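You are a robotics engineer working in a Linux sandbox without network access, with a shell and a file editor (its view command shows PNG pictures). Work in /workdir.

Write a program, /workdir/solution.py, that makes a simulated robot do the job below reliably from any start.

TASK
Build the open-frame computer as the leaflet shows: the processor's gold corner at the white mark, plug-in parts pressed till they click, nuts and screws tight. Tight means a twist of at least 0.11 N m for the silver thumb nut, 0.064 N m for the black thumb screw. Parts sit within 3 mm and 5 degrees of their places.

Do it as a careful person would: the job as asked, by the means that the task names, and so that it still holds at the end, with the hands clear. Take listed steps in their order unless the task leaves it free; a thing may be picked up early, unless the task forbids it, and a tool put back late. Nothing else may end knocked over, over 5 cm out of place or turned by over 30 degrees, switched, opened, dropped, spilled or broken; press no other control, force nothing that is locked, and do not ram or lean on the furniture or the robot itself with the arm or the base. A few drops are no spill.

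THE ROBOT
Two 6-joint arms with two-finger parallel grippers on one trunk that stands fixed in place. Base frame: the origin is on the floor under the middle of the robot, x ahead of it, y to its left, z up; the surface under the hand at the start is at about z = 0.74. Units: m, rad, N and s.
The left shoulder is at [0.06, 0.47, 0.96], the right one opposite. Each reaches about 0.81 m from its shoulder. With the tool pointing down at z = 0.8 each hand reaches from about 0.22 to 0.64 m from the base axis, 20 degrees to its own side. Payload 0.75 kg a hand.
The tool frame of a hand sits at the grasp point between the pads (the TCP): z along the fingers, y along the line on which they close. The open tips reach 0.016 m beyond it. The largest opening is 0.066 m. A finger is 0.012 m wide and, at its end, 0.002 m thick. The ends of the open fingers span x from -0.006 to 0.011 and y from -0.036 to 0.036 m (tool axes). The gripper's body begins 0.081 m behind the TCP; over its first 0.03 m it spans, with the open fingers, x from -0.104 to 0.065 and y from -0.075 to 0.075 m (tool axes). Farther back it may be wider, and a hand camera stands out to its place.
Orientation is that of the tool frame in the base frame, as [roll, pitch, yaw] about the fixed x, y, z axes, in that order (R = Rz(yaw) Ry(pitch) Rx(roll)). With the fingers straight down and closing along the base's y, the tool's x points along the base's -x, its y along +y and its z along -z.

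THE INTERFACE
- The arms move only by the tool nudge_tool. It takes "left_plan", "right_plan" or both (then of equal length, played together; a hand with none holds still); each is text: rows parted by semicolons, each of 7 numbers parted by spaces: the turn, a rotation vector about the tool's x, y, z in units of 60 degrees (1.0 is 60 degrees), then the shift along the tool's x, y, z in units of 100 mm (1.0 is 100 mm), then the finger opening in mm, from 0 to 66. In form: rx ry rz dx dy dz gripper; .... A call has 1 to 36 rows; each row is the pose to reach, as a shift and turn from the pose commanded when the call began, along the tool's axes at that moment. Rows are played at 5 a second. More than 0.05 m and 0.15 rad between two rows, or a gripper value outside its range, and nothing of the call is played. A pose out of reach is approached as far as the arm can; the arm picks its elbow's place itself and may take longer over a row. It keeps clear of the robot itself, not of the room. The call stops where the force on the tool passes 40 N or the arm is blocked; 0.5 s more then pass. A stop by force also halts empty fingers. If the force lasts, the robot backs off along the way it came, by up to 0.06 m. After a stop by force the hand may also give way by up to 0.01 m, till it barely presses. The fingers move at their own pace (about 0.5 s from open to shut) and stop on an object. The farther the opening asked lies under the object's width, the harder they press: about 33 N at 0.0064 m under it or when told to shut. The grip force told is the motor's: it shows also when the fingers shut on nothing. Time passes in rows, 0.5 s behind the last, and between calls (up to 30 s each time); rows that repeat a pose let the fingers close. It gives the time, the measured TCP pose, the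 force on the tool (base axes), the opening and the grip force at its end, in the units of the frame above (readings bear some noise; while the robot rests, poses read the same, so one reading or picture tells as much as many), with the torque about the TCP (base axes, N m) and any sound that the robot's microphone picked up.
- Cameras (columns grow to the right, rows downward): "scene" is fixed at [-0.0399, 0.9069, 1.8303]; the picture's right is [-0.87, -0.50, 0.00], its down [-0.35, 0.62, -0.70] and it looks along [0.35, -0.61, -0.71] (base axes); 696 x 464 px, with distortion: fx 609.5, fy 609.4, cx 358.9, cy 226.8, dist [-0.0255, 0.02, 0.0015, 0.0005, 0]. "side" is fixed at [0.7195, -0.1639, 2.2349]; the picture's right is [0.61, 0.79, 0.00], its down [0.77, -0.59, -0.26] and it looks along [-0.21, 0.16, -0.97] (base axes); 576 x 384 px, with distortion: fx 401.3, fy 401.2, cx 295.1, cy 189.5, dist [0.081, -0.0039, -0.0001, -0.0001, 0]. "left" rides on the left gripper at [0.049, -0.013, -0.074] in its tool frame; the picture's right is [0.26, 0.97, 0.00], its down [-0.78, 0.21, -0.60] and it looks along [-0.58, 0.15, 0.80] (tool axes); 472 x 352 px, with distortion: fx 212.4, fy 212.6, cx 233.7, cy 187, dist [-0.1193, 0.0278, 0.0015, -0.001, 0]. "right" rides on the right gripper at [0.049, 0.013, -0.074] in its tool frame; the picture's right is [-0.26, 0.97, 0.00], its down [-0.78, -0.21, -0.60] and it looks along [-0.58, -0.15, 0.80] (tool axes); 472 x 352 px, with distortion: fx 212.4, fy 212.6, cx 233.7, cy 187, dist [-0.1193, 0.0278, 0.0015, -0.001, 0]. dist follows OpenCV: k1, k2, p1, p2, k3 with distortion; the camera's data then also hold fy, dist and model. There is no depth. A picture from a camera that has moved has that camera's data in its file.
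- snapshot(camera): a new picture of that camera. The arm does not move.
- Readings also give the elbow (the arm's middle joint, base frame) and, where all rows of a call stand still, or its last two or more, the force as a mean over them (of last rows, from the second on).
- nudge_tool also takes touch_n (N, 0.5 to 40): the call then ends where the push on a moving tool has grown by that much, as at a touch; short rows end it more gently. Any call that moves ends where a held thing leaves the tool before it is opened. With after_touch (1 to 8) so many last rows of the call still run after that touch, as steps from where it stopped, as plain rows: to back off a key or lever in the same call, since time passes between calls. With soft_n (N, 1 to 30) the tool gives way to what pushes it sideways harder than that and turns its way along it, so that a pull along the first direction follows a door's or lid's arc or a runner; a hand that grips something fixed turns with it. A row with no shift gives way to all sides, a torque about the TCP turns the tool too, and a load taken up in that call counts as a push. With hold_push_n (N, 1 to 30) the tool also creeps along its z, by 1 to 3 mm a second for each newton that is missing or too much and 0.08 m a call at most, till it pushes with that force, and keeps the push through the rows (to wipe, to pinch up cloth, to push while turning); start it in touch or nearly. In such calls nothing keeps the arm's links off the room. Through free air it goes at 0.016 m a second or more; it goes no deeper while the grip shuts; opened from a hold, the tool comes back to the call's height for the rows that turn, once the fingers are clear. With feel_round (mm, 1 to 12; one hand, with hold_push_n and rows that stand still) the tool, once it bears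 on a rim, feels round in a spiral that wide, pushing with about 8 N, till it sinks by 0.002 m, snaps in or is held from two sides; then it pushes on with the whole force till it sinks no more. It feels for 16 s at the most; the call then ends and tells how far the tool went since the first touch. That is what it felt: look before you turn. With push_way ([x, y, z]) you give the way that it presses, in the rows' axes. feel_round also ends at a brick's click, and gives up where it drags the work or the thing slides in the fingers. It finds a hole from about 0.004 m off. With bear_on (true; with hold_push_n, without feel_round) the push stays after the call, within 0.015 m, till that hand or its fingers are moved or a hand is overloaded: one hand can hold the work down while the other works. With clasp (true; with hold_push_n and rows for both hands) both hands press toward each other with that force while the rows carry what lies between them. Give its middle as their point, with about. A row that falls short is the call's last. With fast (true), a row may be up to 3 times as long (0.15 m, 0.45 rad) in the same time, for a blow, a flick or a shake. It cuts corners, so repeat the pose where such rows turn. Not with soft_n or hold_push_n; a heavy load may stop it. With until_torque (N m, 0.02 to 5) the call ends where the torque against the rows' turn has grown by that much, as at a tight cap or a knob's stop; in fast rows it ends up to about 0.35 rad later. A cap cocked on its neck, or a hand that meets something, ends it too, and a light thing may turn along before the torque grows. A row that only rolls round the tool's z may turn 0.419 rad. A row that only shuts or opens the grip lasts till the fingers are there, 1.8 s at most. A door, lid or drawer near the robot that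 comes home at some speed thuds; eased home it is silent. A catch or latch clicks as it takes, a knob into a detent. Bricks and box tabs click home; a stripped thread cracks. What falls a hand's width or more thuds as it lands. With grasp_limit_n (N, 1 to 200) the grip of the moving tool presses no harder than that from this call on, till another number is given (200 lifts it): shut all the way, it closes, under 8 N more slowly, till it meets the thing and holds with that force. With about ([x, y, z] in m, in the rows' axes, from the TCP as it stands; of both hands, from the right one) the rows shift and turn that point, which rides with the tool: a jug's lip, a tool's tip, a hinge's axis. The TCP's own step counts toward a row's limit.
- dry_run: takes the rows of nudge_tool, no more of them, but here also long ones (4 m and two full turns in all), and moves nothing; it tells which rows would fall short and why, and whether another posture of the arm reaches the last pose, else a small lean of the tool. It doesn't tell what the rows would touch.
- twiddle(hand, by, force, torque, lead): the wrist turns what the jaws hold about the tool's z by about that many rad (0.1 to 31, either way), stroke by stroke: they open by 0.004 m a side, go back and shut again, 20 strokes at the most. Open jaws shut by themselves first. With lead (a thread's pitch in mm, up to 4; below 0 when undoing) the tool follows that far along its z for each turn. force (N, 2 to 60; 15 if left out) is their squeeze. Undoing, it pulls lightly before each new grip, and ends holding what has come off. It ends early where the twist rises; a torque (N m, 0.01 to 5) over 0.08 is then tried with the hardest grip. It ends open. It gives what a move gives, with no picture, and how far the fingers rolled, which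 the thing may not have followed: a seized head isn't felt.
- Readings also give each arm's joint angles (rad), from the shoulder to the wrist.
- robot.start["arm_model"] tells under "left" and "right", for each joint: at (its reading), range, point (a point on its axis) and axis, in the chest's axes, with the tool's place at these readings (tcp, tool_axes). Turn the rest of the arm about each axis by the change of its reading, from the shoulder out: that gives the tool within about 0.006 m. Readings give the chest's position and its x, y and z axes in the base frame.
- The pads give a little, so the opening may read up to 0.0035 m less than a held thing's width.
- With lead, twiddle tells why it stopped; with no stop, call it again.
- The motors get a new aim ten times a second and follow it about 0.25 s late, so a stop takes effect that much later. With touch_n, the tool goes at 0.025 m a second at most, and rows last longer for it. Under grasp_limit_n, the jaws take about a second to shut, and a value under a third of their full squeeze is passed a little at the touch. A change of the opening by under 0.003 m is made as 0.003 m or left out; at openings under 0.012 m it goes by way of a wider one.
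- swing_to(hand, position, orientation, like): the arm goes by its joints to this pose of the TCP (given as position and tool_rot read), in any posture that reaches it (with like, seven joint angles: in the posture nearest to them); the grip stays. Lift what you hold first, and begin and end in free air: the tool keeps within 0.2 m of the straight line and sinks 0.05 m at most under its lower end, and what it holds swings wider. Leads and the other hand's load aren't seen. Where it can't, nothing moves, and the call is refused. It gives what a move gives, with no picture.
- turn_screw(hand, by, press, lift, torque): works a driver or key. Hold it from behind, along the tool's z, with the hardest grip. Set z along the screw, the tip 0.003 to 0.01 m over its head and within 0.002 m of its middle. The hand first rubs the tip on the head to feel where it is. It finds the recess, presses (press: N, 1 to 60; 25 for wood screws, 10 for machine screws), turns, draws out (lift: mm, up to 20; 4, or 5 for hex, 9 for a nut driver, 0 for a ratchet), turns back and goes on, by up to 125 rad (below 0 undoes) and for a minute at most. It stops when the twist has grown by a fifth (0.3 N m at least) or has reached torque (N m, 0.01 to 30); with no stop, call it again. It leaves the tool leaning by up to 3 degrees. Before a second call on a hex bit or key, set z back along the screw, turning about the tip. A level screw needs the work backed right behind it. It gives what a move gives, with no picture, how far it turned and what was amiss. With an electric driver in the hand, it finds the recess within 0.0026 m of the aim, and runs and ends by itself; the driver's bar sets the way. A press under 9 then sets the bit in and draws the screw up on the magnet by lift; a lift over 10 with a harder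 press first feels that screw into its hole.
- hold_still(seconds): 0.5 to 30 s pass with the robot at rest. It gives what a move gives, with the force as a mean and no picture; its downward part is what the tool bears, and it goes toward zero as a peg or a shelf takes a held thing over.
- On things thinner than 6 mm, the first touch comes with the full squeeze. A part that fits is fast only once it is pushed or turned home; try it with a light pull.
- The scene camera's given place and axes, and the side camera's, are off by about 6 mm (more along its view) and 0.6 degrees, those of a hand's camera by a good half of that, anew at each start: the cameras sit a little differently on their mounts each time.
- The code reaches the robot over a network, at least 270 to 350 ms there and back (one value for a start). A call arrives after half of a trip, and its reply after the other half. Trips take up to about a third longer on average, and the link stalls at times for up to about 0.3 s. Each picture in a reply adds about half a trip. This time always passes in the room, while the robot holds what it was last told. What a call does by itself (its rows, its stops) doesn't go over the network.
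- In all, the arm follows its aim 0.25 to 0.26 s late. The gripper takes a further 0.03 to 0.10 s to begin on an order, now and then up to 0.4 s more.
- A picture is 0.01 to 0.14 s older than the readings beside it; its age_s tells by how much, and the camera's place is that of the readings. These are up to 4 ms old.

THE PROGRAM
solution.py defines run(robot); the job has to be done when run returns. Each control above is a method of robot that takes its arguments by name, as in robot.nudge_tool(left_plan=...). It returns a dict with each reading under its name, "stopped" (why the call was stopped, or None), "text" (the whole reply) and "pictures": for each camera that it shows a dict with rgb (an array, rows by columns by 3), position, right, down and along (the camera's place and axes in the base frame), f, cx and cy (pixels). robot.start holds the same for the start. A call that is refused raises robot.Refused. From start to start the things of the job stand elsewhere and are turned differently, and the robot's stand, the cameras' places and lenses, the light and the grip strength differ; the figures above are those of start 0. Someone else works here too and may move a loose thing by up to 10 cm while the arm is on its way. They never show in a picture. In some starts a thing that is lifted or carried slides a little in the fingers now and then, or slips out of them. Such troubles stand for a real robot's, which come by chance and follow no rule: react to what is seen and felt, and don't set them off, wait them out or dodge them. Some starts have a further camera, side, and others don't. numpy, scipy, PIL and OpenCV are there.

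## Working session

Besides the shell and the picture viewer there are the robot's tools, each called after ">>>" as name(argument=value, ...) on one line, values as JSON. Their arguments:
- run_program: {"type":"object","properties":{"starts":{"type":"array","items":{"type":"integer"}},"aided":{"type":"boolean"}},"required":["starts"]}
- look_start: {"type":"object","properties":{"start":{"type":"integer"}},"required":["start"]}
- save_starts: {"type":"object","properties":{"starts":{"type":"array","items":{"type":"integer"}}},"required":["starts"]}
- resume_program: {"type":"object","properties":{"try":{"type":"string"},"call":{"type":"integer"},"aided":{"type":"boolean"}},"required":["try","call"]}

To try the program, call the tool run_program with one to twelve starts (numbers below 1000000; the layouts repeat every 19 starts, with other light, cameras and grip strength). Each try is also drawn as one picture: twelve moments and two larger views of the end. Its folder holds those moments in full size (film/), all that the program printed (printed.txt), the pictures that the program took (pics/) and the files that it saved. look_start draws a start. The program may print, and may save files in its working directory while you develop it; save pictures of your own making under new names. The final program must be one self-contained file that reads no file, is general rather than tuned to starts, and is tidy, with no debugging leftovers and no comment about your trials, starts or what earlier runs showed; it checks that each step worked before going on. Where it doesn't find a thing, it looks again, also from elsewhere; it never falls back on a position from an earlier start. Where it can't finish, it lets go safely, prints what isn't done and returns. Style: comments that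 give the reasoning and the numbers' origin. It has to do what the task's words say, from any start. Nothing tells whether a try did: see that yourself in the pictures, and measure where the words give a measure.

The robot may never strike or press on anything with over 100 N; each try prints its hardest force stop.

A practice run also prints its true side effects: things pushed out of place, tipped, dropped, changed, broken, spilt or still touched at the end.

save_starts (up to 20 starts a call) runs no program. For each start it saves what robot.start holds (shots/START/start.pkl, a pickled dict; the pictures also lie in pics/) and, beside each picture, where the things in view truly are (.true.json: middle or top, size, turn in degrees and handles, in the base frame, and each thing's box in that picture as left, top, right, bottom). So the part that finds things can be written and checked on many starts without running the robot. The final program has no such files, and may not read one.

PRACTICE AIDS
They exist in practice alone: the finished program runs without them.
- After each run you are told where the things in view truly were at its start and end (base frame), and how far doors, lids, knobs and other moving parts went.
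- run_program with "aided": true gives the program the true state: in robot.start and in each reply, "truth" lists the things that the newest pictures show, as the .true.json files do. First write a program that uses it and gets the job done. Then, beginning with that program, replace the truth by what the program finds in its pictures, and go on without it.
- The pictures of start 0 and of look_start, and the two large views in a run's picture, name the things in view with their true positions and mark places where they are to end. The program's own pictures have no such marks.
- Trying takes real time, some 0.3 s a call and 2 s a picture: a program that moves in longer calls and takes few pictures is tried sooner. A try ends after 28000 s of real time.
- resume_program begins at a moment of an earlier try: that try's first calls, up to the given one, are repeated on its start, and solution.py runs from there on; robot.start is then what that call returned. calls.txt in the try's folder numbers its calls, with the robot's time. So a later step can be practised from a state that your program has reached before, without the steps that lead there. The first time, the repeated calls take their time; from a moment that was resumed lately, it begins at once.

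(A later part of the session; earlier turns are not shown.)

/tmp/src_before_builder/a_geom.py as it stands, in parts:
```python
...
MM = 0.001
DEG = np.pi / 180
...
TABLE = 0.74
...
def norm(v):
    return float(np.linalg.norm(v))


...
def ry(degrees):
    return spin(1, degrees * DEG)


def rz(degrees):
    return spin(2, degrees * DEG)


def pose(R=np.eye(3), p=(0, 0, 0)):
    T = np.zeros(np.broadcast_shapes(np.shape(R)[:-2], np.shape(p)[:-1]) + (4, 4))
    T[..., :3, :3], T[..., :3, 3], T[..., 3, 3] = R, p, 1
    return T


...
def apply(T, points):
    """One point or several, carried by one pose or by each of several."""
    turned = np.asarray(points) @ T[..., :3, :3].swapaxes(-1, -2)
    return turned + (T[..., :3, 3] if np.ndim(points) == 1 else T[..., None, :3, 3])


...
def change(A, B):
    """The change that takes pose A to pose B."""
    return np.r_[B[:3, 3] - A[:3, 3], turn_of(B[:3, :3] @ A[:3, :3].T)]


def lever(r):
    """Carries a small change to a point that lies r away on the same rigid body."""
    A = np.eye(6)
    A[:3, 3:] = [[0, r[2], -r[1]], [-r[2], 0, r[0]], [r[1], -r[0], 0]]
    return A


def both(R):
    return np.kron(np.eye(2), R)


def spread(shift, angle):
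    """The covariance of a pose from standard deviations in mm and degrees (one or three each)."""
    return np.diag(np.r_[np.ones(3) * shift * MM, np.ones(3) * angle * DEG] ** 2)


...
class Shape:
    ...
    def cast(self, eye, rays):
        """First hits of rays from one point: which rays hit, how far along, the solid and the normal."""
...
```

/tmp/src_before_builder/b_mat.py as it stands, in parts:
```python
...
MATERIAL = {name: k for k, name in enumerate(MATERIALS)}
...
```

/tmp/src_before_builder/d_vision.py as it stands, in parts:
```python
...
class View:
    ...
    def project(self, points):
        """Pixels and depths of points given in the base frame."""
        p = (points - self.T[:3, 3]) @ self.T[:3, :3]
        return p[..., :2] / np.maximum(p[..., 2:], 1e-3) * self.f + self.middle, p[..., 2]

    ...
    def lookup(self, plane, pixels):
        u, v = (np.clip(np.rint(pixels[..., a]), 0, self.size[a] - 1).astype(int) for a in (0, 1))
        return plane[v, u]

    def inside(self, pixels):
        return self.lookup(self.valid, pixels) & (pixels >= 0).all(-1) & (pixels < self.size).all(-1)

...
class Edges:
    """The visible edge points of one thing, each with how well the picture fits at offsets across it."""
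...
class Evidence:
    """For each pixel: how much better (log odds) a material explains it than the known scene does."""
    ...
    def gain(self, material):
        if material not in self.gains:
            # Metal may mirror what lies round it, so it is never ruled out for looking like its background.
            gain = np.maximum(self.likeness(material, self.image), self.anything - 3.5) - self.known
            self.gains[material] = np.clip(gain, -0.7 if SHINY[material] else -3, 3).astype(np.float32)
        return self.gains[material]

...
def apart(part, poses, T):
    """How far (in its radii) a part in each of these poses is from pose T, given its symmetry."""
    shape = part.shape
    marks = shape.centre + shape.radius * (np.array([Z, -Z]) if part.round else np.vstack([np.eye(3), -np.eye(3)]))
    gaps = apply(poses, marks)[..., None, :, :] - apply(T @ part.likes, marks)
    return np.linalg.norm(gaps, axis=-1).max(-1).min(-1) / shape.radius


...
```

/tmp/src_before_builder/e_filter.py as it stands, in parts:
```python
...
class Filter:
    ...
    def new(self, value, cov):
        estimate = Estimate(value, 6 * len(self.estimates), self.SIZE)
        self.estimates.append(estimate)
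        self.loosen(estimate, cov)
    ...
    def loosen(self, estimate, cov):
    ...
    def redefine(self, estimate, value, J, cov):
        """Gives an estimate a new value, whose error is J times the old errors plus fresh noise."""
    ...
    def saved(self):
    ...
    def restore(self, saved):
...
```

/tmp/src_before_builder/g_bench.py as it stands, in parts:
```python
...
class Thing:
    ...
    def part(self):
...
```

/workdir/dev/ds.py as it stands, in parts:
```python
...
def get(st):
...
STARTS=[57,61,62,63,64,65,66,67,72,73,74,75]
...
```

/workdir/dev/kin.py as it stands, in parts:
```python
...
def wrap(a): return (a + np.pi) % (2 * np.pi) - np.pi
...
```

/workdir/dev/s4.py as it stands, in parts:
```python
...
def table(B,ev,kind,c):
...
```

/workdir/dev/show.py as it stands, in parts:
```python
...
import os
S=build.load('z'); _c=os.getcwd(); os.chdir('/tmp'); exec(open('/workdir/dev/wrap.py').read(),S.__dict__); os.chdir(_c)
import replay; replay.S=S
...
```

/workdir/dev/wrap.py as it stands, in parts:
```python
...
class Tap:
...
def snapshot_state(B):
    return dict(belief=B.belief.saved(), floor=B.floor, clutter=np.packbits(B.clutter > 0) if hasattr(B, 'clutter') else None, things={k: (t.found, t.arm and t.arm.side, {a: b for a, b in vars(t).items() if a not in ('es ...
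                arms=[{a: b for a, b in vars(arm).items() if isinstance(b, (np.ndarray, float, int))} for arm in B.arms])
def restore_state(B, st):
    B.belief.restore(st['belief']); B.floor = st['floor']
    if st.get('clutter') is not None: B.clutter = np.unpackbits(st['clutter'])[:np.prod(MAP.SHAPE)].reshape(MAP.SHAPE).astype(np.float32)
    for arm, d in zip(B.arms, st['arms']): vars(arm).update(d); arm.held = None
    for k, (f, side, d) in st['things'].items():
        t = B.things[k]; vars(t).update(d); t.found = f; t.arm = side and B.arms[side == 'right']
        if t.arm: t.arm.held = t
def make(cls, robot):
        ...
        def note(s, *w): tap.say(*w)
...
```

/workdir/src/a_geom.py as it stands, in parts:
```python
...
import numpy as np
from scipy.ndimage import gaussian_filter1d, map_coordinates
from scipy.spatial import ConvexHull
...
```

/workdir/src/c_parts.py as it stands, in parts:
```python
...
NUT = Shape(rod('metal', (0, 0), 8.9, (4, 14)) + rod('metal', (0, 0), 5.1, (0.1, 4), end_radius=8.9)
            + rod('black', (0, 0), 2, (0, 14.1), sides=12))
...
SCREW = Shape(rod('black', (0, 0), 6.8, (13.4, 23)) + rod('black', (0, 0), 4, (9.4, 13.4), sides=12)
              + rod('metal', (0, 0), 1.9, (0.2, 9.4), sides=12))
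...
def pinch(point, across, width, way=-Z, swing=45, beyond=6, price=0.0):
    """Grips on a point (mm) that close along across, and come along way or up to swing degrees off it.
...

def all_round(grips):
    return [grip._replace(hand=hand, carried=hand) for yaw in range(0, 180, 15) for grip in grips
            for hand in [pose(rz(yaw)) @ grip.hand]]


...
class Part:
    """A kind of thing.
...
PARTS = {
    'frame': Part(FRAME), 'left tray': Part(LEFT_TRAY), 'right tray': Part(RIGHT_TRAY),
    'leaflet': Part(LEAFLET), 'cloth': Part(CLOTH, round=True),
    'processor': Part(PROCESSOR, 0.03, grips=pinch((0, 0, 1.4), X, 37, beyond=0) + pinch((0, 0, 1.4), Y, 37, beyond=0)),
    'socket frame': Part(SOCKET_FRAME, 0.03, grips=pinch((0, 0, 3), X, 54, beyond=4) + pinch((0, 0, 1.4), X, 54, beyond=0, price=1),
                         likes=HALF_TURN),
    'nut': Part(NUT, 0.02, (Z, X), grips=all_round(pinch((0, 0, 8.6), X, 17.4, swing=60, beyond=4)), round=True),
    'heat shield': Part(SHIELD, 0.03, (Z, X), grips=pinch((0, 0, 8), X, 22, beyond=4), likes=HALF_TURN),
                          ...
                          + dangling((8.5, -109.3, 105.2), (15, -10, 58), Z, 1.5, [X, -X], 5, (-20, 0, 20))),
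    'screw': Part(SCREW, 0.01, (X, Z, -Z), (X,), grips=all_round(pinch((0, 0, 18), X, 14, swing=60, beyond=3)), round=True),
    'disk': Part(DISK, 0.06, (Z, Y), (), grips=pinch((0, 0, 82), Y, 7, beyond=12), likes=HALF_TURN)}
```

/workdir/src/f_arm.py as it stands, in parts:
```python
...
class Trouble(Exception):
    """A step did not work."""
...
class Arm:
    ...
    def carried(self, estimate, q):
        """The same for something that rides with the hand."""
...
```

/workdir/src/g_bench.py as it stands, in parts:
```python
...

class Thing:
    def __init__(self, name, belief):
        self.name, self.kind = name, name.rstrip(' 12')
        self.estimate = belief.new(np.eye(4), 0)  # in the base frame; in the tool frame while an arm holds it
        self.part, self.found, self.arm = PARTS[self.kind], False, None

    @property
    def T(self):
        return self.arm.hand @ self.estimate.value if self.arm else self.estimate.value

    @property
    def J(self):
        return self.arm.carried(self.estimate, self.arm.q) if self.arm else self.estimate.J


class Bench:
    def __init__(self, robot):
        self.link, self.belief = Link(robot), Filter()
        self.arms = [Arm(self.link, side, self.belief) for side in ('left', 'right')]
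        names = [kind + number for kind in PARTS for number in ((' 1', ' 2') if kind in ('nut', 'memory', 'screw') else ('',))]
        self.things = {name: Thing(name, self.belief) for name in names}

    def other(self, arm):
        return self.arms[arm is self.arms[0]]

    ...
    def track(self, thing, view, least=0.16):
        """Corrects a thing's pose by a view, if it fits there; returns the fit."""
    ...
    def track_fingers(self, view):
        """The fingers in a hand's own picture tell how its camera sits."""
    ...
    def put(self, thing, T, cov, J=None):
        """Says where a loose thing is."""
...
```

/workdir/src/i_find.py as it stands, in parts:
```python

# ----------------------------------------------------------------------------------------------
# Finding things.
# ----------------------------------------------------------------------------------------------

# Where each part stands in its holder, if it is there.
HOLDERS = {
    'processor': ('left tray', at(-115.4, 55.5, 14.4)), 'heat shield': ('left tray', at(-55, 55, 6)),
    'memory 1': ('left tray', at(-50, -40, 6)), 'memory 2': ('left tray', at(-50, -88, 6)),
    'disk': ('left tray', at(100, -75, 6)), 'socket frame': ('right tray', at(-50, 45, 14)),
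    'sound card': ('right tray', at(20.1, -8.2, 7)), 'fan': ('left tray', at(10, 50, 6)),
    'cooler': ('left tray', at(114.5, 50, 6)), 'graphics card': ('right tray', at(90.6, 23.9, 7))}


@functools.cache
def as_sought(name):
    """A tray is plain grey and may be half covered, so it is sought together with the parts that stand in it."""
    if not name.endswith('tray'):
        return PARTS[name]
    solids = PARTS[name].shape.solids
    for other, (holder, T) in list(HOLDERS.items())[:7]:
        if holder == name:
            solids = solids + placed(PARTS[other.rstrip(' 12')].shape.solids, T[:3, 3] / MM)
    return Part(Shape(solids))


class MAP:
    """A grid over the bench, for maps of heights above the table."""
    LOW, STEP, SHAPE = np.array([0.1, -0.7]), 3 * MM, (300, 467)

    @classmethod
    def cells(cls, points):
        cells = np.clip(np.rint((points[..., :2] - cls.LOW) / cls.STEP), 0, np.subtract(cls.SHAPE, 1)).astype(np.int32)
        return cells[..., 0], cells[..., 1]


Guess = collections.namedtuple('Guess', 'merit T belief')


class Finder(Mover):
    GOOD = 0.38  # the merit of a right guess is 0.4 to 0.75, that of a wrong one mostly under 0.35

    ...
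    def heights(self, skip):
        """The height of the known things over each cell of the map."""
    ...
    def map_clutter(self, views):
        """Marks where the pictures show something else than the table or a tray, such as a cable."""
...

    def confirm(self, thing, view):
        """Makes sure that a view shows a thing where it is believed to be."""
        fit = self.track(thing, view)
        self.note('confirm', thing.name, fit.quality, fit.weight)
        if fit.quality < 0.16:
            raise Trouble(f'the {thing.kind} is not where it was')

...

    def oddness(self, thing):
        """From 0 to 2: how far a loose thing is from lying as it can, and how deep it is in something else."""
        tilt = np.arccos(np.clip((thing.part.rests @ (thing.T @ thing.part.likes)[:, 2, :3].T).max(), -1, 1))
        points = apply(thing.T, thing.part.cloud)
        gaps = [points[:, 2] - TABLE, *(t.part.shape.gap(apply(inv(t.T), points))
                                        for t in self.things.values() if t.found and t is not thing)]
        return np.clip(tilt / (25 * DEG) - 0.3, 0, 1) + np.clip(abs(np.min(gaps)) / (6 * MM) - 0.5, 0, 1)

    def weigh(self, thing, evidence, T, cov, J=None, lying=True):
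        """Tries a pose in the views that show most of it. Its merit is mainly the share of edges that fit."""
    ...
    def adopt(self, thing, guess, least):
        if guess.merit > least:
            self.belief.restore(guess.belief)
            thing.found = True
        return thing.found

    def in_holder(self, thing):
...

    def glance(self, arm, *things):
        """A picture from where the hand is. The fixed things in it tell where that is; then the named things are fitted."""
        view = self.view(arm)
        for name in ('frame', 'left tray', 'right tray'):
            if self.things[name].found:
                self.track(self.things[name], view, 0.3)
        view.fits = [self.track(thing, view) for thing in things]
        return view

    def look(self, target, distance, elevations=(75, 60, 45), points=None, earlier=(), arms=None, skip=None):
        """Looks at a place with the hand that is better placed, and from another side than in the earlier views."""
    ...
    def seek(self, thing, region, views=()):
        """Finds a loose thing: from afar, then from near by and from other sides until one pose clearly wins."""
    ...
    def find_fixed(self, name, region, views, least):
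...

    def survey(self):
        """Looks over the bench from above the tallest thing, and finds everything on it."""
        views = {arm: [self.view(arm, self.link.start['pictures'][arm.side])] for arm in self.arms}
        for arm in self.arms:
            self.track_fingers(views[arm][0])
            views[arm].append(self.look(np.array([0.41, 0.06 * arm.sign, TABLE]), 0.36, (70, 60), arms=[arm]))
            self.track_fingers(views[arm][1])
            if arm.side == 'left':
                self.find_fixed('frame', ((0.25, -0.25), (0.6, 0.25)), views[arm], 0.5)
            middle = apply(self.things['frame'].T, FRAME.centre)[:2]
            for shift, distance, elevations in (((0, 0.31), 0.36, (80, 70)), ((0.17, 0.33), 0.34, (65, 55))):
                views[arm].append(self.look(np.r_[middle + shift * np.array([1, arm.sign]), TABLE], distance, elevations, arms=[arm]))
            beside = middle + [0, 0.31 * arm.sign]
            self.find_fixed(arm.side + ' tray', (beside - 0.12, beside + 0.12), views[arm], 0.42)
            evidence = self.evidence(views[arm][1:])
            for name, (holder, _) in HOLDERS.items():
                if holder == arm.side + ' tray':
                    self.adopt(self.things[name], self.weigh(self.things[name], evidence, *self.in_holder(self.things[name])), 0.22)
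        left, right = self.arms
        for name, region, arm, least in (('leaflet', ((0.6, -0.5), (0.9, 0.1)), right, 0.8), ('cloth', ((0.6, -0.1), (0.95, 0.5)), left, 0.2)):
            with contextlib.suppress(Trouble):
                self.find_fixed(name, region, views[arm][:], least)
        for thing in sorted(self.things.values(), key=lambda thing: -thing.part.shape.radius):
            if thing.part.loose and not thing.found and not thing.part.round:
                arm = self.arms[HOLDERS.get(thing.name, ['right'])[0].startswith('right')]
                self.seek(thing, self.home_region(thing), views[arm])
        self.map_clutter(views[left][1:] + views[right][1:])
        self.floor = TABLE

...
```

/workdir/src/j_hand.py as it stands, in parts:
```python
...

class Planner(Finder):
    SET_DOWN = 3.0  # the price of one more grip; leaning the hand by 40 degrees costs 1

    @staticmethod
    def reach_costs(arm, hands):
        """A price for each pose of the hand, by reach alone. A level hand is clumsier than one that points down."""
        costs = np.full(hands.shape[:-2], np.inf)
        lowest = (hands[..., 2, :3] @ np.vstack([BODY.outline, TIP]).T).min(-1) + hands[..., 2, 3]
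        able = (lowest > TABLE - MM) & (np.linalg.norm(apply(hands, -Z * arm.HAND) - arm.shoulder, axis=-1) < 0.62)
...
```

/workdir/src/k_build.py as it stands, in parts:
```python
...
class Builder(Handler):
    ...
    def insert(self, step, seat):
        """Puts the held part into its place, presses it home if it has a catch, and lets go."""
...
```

```bash
cd /workdir; . ./env.sh; python3 - <<'E'
import re
def sub(f,a,b,n=1):
    s=open(f).read(); assert a in s,(f,a); open(f,'w').write(s.replace(a,b,n))
sub('src/a_geom.py','import gaussian_filter1d, map_coordinates','import gaussian_filter1d, grey_dilation, map_coordinates')
sub('src/c_parts.py','''def all_round(grips):
    return [grip._replace(hand=hand, carried=hand) for yaw in range(0, 180, 15) for grip in grips
            for hand in [pose(rz(yaw)) @ grip.hand]]
''','''def round_grips(height, width, beyond):
    """Grips on the thick end of a nut or screw: from all sides when it stands, and to 5.2 mm under its axis when it lies."""
    standing = [grip._replace(hand=hand, carried=hand) for grip in pinch((0, 0, height), X, width, swing=30, beyond=beyond)
                for hand in pose(rz(np.arange(0, 180, 15))) @ grip.hand]
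    return standing + [grip for way in (X, -X) for grip in pinch(way * 5.2 + Z * height, Y, width, way, 60, 0)]
''')
sub('src/c_parts.py',"Part(NUT, 0.02, (Z, X), grips=all_round(pinch((0, 0, 8.6), X, 17.4, swing=60, beyond=4)), round=True)","Part(NUT, 0.02, stands=(Z, X), centre=(0, 0, 8), grips=round_grips(8.8, 17.4, 4), round=True)")
sub('src/c_parts.py',"Part(SCREW, 0.01, (X, Z, -Z), (X,), grips=all_round(pinch((0, 0, 18), X, 14, swing=60, beyond=3)), round=True)","Part(SCREW, 0.01, stands=(X,), centre=(0, 0, 17), grips=round_grips(18, 14, 3), round=True)")
s=open('src/g_bench.py').read(); a=s.index('class Thing'); b=s.index('class Bench')
s=s[:a]+'''class Thing:
    """Its estimate is a pose in the tool frame while an arm holds it, on its base once it is built in, else in the base frame."""

    def __init__(self, name, belief):
        self.name, self.kind, self.estimate = name, name.rstrip(' 12'), belief.new(np.eye(4), 0)
        self.part, self.found, self.arm, self.base = PARTS[self.kind], False, None, None

    @property
    def T(self):
        return (self.arm.hand if self.arm else self.base.T if self.base else np.eye(4)) @ self.estimate.value

    @property
    def J(self):
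        if self.base:
            R = self.base.T[:3, :3]
            return lever(R @ self.estimate.value[:3, 3]) @ self.base.J + both(R) @ self.estimate.J
        return self.arm.carried(self.estimate, self.arm.q) if self.arm else self.estimate.J

    @property
    def centre(self):
        return apply(self.T, self.part.centre)


'''+s[b:]
a=s.index('        thing.found = True\n        self.belief.redefine(thing.estimate, T')
s=s[:a]+'''        thing.found, thing.base = True, None
        self.belief.redefine(thing.estimate, T, thing.estimate.J * 0 if J is None else J, cov)

    def put_on(self, thing, base, local, cov):
        """Says where a thing sits on its base; from here on it moves with that."""
        self.put(thing, local, cov)
        thing.base = base
'''
open('src/g_bench.py','w').write(s)
sub('dev/wrap.py',"t.arm and t.arm.side, {a: b","t.arm and t.arm.side, {'_base': t.base and t.base.name} | {a: b")
sub('dev/wrap.py',"        if t.arm: t.arm.held = t","        t.base = B.things.get(d.get('_base')); vars(t).pop('_base', None)\n        if t.arm: t.arm.held = t")

s=open('src/i_find.py').read()
s=s[:s.index('    def survey(self):')].rstrip('\n')+'\n'
a=s.index('    def confirm('); b=s.index('    def oddness')
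s=s[:a]+s[b:]
s=s.replace('''        for name in ('frame', 'left tray', 'right tray'):
            if self.things[name].found:
                self.track(self.things[name], view, 0.3)
''','''        for name in ('frame', 'left tray', 'right tray'):
            if self.things[name].found:
                self.track_fixed(self.things[name], view)
''')
s=s.replace('''    def glance(self''','''    def track_fixed(self, thing, view):
        """The frame and the trays only stand on the table. One that is in plain view but does not fit has been pushed along."""
        fit = self.track(thing, view, 0.3)
        if fit.quality < 0.3 and fit.weight > 80:
            before = self.belief.saved()
            self.belief.loosen(thing.estimate, pushed(12))
            again = self.track(thing, view, 0.42)
            self.note('refit', thing.name, fit.quality, fit.weight, again.quality, change(fit.T, again.T)[:3] / MM)
            if again.quality <= 0.42:
                self.belief.restore(before)

    def glance(self''')
s=s.replace('''Guess = collections''','''def pushed(mm):
    """The doubt about something that may have slid on the table by about so much."""
    return spread(np.array([mm, mm, 0]), np.array([0, 0, mm / 4]))


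Guess = collections''')
open('src/i_find.py','w').write(s)
open('src/i_small.py','w').write('''

# ----------------------------------------------------------------------------------------------
# Nuts and screws are too small and too plain for a search by colour. They are spotted as marks on
# the bare table or tray, and then every way that they can lie is tried in close pictures.
# ----------------------------------------------------------------------------------------------

def blurred(image, sigma):
    return cv2.GaussianBlur(image.astype(np.float32), (0, 0), sigma)


def square(half):
    return np.stack(np.meshgrid(*[np.arange(-half, half + 1.0)] * 2), -1)


def lies(kind, step):
    """Turns of a nut or screw, about step degrees apart. A nut may also lean on an edge, or rest on its cone."""
    tilts = (0, 16, 47, 90, 180) if kind == 'nut' else (0, 90, 180)
    return np.array([rz(yaw) @ ry(tilt) for tilt in tilts
                     for yaw in np.linspace(0, 360, max(1, int(360 * np.sin(tilt * DEG) / step)), endpoint=False)])


class Match:
    """How well a nut or screw fits one picture, for each of some turns and each shift of up to 11 pixels round a place."""
    SHIFT, HALF = 11, 28

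    def __init__(self, thing, evidence, place, turns):
        view, shape = evidence.view, thing.part.shape
        pixel, depth = view.project(place)
        self.view, self.pixel, self.scale = view, pixel, view.f / depth * MM
        shiny, dark = self.signs(thing.kind, evidence, square(self.HALF + self.SHIFT) + pixel.round())
        shifts = square(self.SHIFT).reshape(-1, 2) / self.scale * MM @ view.T[:3, :2].T
        patch = square(self.HALF) + pixel.round()
        rays = view.rays(patch)
        # The camera's own place is only good to about 1.5 mm.
        slack = -0.03 * ((square(4) / self.scale / 1.5) ** 2).sum(-1)
        self.scores = []
        for R in turns:
            view.scene[thing.name] = shape, pose(R, place - R @ thing.part.centre)
            far, _, material, normal = view.cast(patch, {thing.name: view.scene[thing.name]})
            area = (far < view.lookup(evidence.depth, patch) + 12 * MM) / self.scale ** 2
            # Metal only stands out where it mirrors what is overhead, not where it mirrors the ground.
            sky = 0.5 + 0.5 * (rays - 2 * (rays * normal).sum(-1, keepdims=True) * normal)[..., 2] / np.linalg.norm(rays, axis=-1)
            score = sum(cv2.matchTemplate(np.float32(sign), np.float32(weight * (material == MATERIAL[name])), cv2.TM_CCORR)
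                        for sign, weight, name in ((shiny, area * sky, 'metal'), (dark, area, 'black')))
            edges = Edges(view, thing.name, view.scene[thing.name][1], 0.7)
            if edges.count >= 8:
                edges.weight = np.maximum(edges.weight, 0.7)
                score += edges.score(np.c_[shifts, 0 * shifts]).reshape(score.shape) / (edges.weight.sum() + 5)
            self.scores.append(grey_dilation(score, structure=slack, mode='nearest'))
        del view.scene[thing.name]

    def signs(self, kind, evidence, pixels):
        """What a square mm of metal, and one of black, adds to the score at these pixels (weights set on close pictures).

        The ends of a nut are told by the dark spot of its hole, those of a screw by the bright streak of its stem.
        """
        light, metal, black = (self.view.lookup(plane, pixels) for plane in (
            self.view.image[..., 0], evidence.gain(MATERIAL['metal']), evidence.gain(MATERIAL['black'])))
        disc = cv2.getStructuringElement(cv2.MORPH_ELLIPSE, (int(6.5 * self.scale) | 1,) * 2)
        if kind == 'nut':
            return 1e-3 * metal, 0.07 * (np.minimum(cv2.morphologyEx(light, cv2.MORPH_BLACKHAT, disc), 0.7) - 0.2)
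        return 2e-3 * metal + 0.017 * np.minimum(cv2.morphologyEx(light, cv2.MORPH_TOPHAT, disc), 0.8), 4e-4 * black

    def at(self, turn_index, places):
        cells = np.float32(self.view.project(places)[0] - self.pixel + self.SHIFT)
        return cv2.remap(self.scores[turn_index], cells[None], None, cv2.INTER_LINEAR)[0]


class Surveyor(Finder):
    SMALL_GOOD = 0.3  # a nut or screw scores 0.35 to 0.9 in close pictures, a bare place under 0.25

    def ground(self, thing):
        """The map of heights, without pins and the like."""
        return cv2.medianBlur(self.heights(thing), 5)

    def marks(self, thing, evidence, region, count):
        """Places where the ground differs from the ground round it: darker for a screw, brighter or in hue for a nut."""
        step = 1.5 * MM
        xy = np.stack(np.meshgrid(*(np.arange(a, b, step) for a, b in zip(*region))), -1)
        height, heat, sights = self.ground(thing)[MAP.cells(xy)], 0, 0.5
        for e in evidence:
            pixels, depth = e.view.project(np.dstack([xy, TABLE + height]))
            image = cv2.remap(e.image, np.float32(pixels), None, cv2.INTER_LINEAR)
            sight = e.view.inside(pixels) & (depth > 0.04) & (depth < e.view.lookup(e.depth, pixels) + 5 * MM)
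            odd, plain = np.zeros(height.shape), np.zeros(height.shape)
            for level in (0, 6, 17.5):  # the table, a tray, and the screws' block or the board
                flat = weight = cv2.erode(np.uint8(sight & (np.abs(height / MM - level) < 2)), np.ones((3, 3)))
                for _ in range(2):
                    off = image - blurred(image * weight[..., None], 10) / (blurred(weight, 10)[..., None] + 1e-6)
                    weight = flat * np.exp(-(off ** 2).sum(-1) / 0.1)
                sign = (np.maximum(off[..., 0], 0) + 1.5 * np.linalg.norm(off[..., 1:], axis=-1) - 0.08 if thing.kind == 'nut'
                        else -off[..., 0] - 0.15)
                odd, plain = odd + flat * np.clip(sign, 0, 0.45), plain + flat
            spot = blurred(odd, 3.3) / np.maximum(blurred(plain, 3.3), 0.5) - 0.8 * blurred(odd, 10) / np.maximum(blurred(plain, 10), 0.3)
            # The part's middle is some 7 mm up, so it shows against the ground behind it.
            behind = np.float32((xy + (xy - e.T[:2, 3]) * 7 * MM / (e.T[2, 3] - TABLE) - xy[0, 0]) / step)
            seen = cv2.remap(np.minimum(2 * blurred(plain, 3.3), 1), behind, None, cv2.INTER_LINEAR)
            heat, sights = heat + cv2.remap(spot, behind, None, cv2.INTER_LINEAR) * seen, sights + seen
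        heat = np.float32(heat / sights)
        peaks = (heat >= cv2.dilate(heat, np.ones((11, 11)))) & (heat > 0.01)
        return np.dstack([xy, TABLE + height + 7 * MM])[peaks][np.argsort(-heat[peaks])[:count]]

    def ranking(self, thing, matches, place, turns):
        """For each turn the best score and pose within 7 mm of a place, resting on the ground; the best first."""
        xy, ground = square(10).reshape(-1, 2) * 0.7 * MM + place[:2], self.ground(thing)
        levels = np.concatenate([spread_by(ground, np.ones((3, 3)))[MAP.cells(xy)] for spread_by in (cv2.erode, cv2.dilate)])
        points = thing.part.shape.points - thing.part.centre
        thick, ranked = np.linalg.norm(points[:, :2], axis=1) > 3 * MM, []
        for k, R in enumerate(turns):
            # A screw's stem may reach down into a hole.
            places = np.c_[np.r_[xy, xy], TABLE + np.maximum(levels - (points[thick] @ R[2]).min(), -(points @ R[2]).min())]
            scores = np.mean([match.at(k, places) for match in matches], 0) - 0.04 * (R[2, 2] < -0.9)
            ranked.append((scores.max(), pose(R, places[scores.argmax()] - R @ thing.part.centre)))
        return sorted(ranked, key=lambda entry: -entry[0])

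    def likely_places(self, thing, views, region):
        """Scores and rough poses at the marks in a region, the best first."""
        evidence, turns, found = self.evidence(views), lies(thing.kind, 45), []
        for place in self.marks(thing, evidence, region, 8 if thing.kind == 'nut' else 5):
            sights = [e for e in evidence if e.at(place[None], np.zeros(1, int))[2][0]]
            sights = sorted(sights, key=lambda e: norm(e.T[:3, 3] - place))[:2]
            if sights:
                found.append(self.ranking(thing, [Match(thing, e, place, turns) for e in sights], place, turns)[0])
        self.note('marks', thing.name, *[np.r_[score * 100, T[:2, 3] * 1e3] for score, T in found])
        return sorted(found, key=lambda entry: -entry[0])

    def inspect(self, thing, place):
        """Looks closely at a place, from above and then from the sides, until one way of lying clearly wins."""
        thing.found, turns, evidence, matches = False, lies(thing.kind, 12), [], []
        for margin in (np.inf, 0.2, 0.12, 0.06, 0):
            views = [e.view for e in evidence]
            evidence += self.evidence([self.look(place, 0.125, (60, 45, 75) if views else (85, 75, 60), place[None], views)])
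            matches.append(Match(thing, evidence[-1], place, turns))
            ranked = self.ranking(thing, matches, place, turns)
            score, T = ranked[0]
            place = apply(T, thing.part.centre)
            rival = next(s for s, other in ranked if other[:3, 2] @ T[:3, 2] < 0.8)
            self.note('inspect', thing.name, score, rival, place * 1e3, T[:3, 2])
            if score < self.SMALL_GOOD - 0.1 * (not views):
                return False
            if score - rival >= margin:
                break
        about = lever(T[:3, 3] - place)
        doubt = about @ spread(np.array([2, 2, 1]), np.array([3, 3, 6])) @ about.T
        return self.adopt(thing, self.weigh(thing, evidence, T, doubt, lying=False), -np.inf)

    def sweep(self, region):
        """Views from 0.19 m that cover a region between them."""
        counts = np.ceil((region[1] - region[0]) / (0.18, 0.13)).astype(int)
        views = []
        for cell in np.ndindex(*counts):
            with contextlib.suppress(Trouble):
                place = np.r_[region[0] + (region[1] - region[0]) * (cell + np.array(0.5)) / counts, TABLE + 6 * MM]
                views.append(self.look(place, 0.19, (80, 65), earlier=views[-1:]))
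        return views

    def seek_small(self, thing, region):
        thing.found = False
        for score, T in self.likely_places(thing, self.sweep(region), region)[:3]:
            if score > self.SMALL_GOOD / 2 and self.inspect(thing, apply(T, thing.part.centre)):
                return
        raise Trouble(f'the {thing.kind} was not found')

    def home_region(self, thing):
        """Round the holder that a part belongs to, as far as it may have tumbled."""
        holder, local = HOLDERS.get(thing.name, ('right tray', at(-135, 0, 0)))
        return region_round((self.things[holder].T @ local)[:3, 3], (0.2, 0.2) if thing.name in HOLDERS else (0.085, 0.19))

    def find(self, thing):
        """Seeks a thing round where it last was, then where it belongs, then farther and farther afield."""
        last, home = thing.centre, self.home_region(thing)
        regions = [home, region_round(np.mean(home, 0), (0.22, 0.3))]
        if last[2] > TABLE:
            regions.insert(0, region_round(last, (0.13, 0.13)))
            regions.append(region_round(last, (0.25, 0.3)))
        for region in regions:
            with contextlib.suppress(Trouble):
                return self.seek_small(thing, region) if thing.part.round else self.seek(thing, region)
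        raise Trouble(f'the {thing.kind} was not found')

    def confirm(self, thing, view):
        """Makes sure that a view shows a thing where it is believed to be."""
        if thing.part.round:
            thing.found = False
            match = Match(thing, self.evidence([view])[0], thing.centre, [thing.T[:3, :3]])
            quality = match.at(0, thing.centre + np.insert(square(3).reshape(-1, 2), 2, 0, axis=1) * MM).max()
            thing.found = quality > 0.22
            if thing.found:
                self.track(thing, view)
        else:
            quality = self.track(thing, view, 0.25).quality
            thing.found = quality > 0.25
        self.note('confirm', thing.name, quality)
        if not thing.found:
            raise Trouble(f'the {thing.kind} is not where it was')

    def survey(self):
        """Looks over the bench from above the tallest thing, and finds everything on it."""
        views = {arm: [self.view(arm, self.link.start['pictures'][arm.side])] for arm in self.arms}
        for arm in self.arms:
            self.track_fingers(views[arm][0])
            views[arm].append(self.look(np.array([0.41, 0.06 * arm.sign, TABLE]), 0.36, (70, 60), arms=[arm]))
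            self.track_fingers(views[arm][1])
            if arm.side == 'left':
                self.find_fixed('frame', ((0.25, -0.25), (0.6, 0.25)), views[arm], 0.5)
            middle = self.things['frame'].centre[:2]
            for shift, distance, elevations in (((0, 0.31), 0.36, (80, 70)), ((0.17, 0.33), 0.34, (65, 55))):
                views[arm].append(self.look(np.r_[middle + shift * np.array([1, arm.sign]), TABLE], distance, elevations, arms=[arm]))
            beside = middle + [0, 0.31 * arm.sign]
            self.find_fixed(arm.side + ' tray', (beside - 0.15, beside + 0.15), views[arm], 0.42)
            evidence = self.evidence(views[arm][1:])
            for name, (holder, _) in HOLDERS.items():
                if holder == arm.side + ' tray':
                    self.adopt(self.things[name], self.weigh(self.things[name], evidence, *self.in_holder(self.things[name])), 0.22)
        left, right = self.arms
        for name, region, arm, least in (('leaflet', ((0.6, -0.5), (0.9, 0.1)), right, 0.8), ('cloth', ((0.6, -0.1), (0.95, 0.5)), left, 0.2)):
            with contextlib.suppress(Trouble):
                self.find_fixed(name, region, views[arm][:], least)
        for thing in sorted(self.things.values(), key=lambda thing: -thing.part.shape.radius):
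            if thing.name in HOLDERS and not thing.found:
                with contextlib.suppress(Trouble):
                    self.seek(thing, self.home_region(thing), views[self.arms[HOLDERS[thing.name][0] == 'right tray']])
        self.map_clutter(views[left][1:] + views[right][1:])
        self.floor = TABLE
        # For now it is enough to know roughly where the nuts and screws are, so that the fingers keep off them.
        region = self.home_region(self.things['nut 1'])
        views = self.sweep(region)
        for kind in ('screw', 'nut'):
            for number, (score, T) in zip('12', self.likely_places(self.things[kind + ' 1'], views, region)):
                if score > self.SMALL_GOOD:
                    self.put(self.things[f'{kind} {number}'], T, spread(3, 10))
''')
sub('src/i_find.py','def pushed(mm):','''def region_round(place, reach):
    """A rectangle round a place, as far as it is on the table and within reach."""
    return np.clip(np.array([place[:2] - reach, place[:2] + reach]), (0.18, -0.6), (0.82, 0.6))


def pushed(mm):''')
sub('src/j_hand.py','class Planner(Finder)','class Planner(Surveyor)')
E
cat > dev/s8.py <<'E'
from ds import *
kind=sys.argv[1]; other={'nut':'screw','screw':'nut'}[kind]; rng=np.random.default_rng(0)
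for st in STARTS:
    if st in(67,74,75): continue
    B,d,view=get(st); B.evidence=lambda vs:[S.Evidence(v) for v in vs]; th=B.things[kind+' 1']; vs=[view(x) for x in d['sweep'][:3]]; t0=time.time()
    F=B.likely_places(th,vs,B.home_region(th)); t1=time.time()-t0
    ts=np.array([t['centre'] for t in d['truth'].values() if kind in t['name']])+d['shift']; to=np.array([t['centre'] for t in d['truth'].values() if other in t['name']])+d['shift']
    lab=lambda T:'*' if np.linalg.norm(ts-S.apply(T,th.part.shape.centre),axis=1).min()<.008 else 'o' if np.linalg.norm(to-S.apply(T,th.part.shape.centre),axis=1).min()<.015 else ''
    line='%d %.0fs '%(st,t1)+' '.join('%.0f%s'%(100*s,lab(T)) for s,T in F[:5])+' |'
    turns=S.lies(kind,12)
    for k,t in d['truth'].items():
        c=np.array(t['centre'])+d['shift']; ev=[S.Evidence(view(x)) for x in d['close'][k][:3]]
        if kind in t['name']:
            c=min((S.apply(T,th.part.centre) for s,T in F),key=lambda p:np.linalg.norm(p-c)); ms=[]; line+=' ['
            for e in ev:
                ms.append(S.Match(th,e,c,turns)); r=B.ranking(th,ms,c,turns); s,T=r[0]; c=S.apply(T,th.part.centre)
                line+=' %.0f/%.0f'%(100*s,100*(s-next(x for x,o in r if o[:3,2]@T[:3,2]<.8)))
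            line+=' t%d/%d a%d]'%(np.degrees(np.arccos(T[2,2])),t['tilt'],np.degrees(np.arctan2(T[1,2],T[0,2]))%360)
        elif k%2:
            tr=S.lies(kind,45)
            for p in(c,c+[-.028,.012,0]): line+=' %.0f'%(100*B.ranking(th,[S.Match(th,e,p,tr) for e in ev[:2]],p,tr)[0][0])
    print(line)
E
python3 dev/s8.py nut > /tmp/o1 2>&1 & python3 dev/s8.py screw; wait; cat /tmp/o1
```

```text
57 1s 57 56* 41* 31 19 | 29 0 [ 57/16 62/20 63/17 t90/90 a12] [ 50/9 44/8 43/8 t90/90 a324]
61 1s 60* 36o 36* 27o 26 | 35 0 [ 61/25 50/20 49/16 t90/90 a59] [ 66/10 61/22 58/21 t90/90 a228]
62 1s 54* 46o 35* 28 13 | 14 0 [ 57/10 48/1 48/4 t90/90 a59] [ 40/0 39/12 39/13 t90/90 a96]
63 1s 54* 53o 48* 22 11 | 37 0 [ 64/21 75/36 69/29 t90/90 a0] [ 77/32 70/30 71/32 t90/90 a192]
64 1s 57* 49 45* 37o 29o | 44 11 [ 60/20 62/19 59/20 t90/90 a96] [ 64/12 70/27 73/30 t90/90 a144]
65 1s 53* 51 29o 27* 24 | 29 7 [ 42/1 40/6 35/2 t90/90 a36] [ 45/3 44/5 45/10 t90/90 a311]
66 1s 60* 43 35 29 20o | 16 4 [ 76/24 87/44 78/37 t90/90 a108] [ 69/26 59/19 54/18 t90/90 a324]
72 2s 64* 45* 33o 25 10 | 11 0 [ 54/23 60/23 54/24 t90/90 a0] [ 67/18 56/11 53/13 t90/90 a84]
73 1s 51 37* 28* 24o 24o | 28 1 [ 42/10 52/14 44/16 t90/90 a0] [ 64/18 62/24 55/21 t90/90 a324]
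57 4s 134* 62* 62 55o 54 | [ 153/37 145/43 143/43 t0/0 a0] [ 83/21 102/13 88/13 t47/48 a102] 40 0
61 3s 152* 95* 72o 48 46o | [ 103/13 122/33 122/35 t15/14 a135] [ 166/46 142/38 138/36 t0/0 a0] 42 16
62 3s 112* 57o 53 46* 27 | [ 177/57 164/43 161/42 t0/0 a0] [ 58/7 50/7 48/5 t90/90 a96] 32 0
63 3s 151* 135* 52o 49o 27 | [ 158/49 148/43 149/41 t0/0 a0] [ 161/36 148/41 140/41 t0/0 a0] 41 1
64 3s 126* 66* 65 62o 48o | [ 84/16 68/14 68/13 t90/90 a180] [ 175/60 166/46 154/43 t0/0 a0] 44 6
65 3s 79* 71* 66o 60 55 | [ 162/39 152/42 147/42 t0/0 a0] [ 79/8 81/20 81/21 t90/90 a180] 29 1
66 2s 137* 81* 71 65o 63 | [ 190/51 167/52 164/47 t0/0 a0] [ 74/8 66/13 71/17 t90/90 a180] 47 0
72 3s 144* 118* 70o 49o 32 | [ 195/47 165/46 157/45 t0/0 a0] [ 128/47 108/35 125/37 t0/0 a0] 54 5
73 3s 132* 105* 47 40 35o | [ 133/39 144/31 139/33 t0/0 a0] [ 151/36 151/43 137/34 t0/0 a0] 31 2
```

```bash
cd /workdir; ls; wc -l src/*.py dev/*.py; cat env.sh
```

```text
dev
env.sh
pics
runs
shots
show_true.py
solution.py
src
start0
states
   294 src/a_geom.py
    16 src/b_mat.py
   209 src/c_parts.py
   356 src/d_vision.py
    61 src/e_filter.py
   183 src/f_arm.py
    88 src/g_bench.py
   202 src/h_moves.py
   195 src/i_find.py
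   232 src/i_small.py
   264 src/j_hand.py
   238 src/k_build.py
    46 dev/arm0.py
    23 dev/build.py
    10 dev/crop.py
    50 dev/dry.py
    31 dev/ds.py
    38 dev/e1.py
    30 dev/e2.py
    13 dev/e3.py
    23 dev/e4.py
    27 dev/e5.py
    96 dev/fitm.py
    16 dev/ident.py
    49 dev/kin.py
    20 dev/logs.py
    18 dev/mock.py
    20 dev/refit.py
    29 dev/replay.py
     6 dev/s1.py
     9 dev/s2.py
    20 dev/s3.py
    59 dev/s4.py
    12 dev/s5.py
    17 dev/s6.py
    37 dev/s7.py
    22 dev/s8.py
    23 dev/sagfit.py
    14 dev/sheet.py
    39 dev/show.py
    19 dev/small.py
    13 dev/t2.py
    11 dev/t8.py
    36 dev/t9.py
    22 dev/tie.py
    32 dev/triples.py
    39 dev/util.py
    73 dev/wrap.py
    18 dev/x1.py
    85 dev/x2.py
    14 dev/x3.py
    33 dev/x4.py
    50 dev/x5.py
    20 dev/x6.py
  3600 total
export OMP_NUM_THREADS=1 OPENBLAS_NUM_THREADS=1 PYTHONPATH=/workdir/dev:$PYTHONPATH
```

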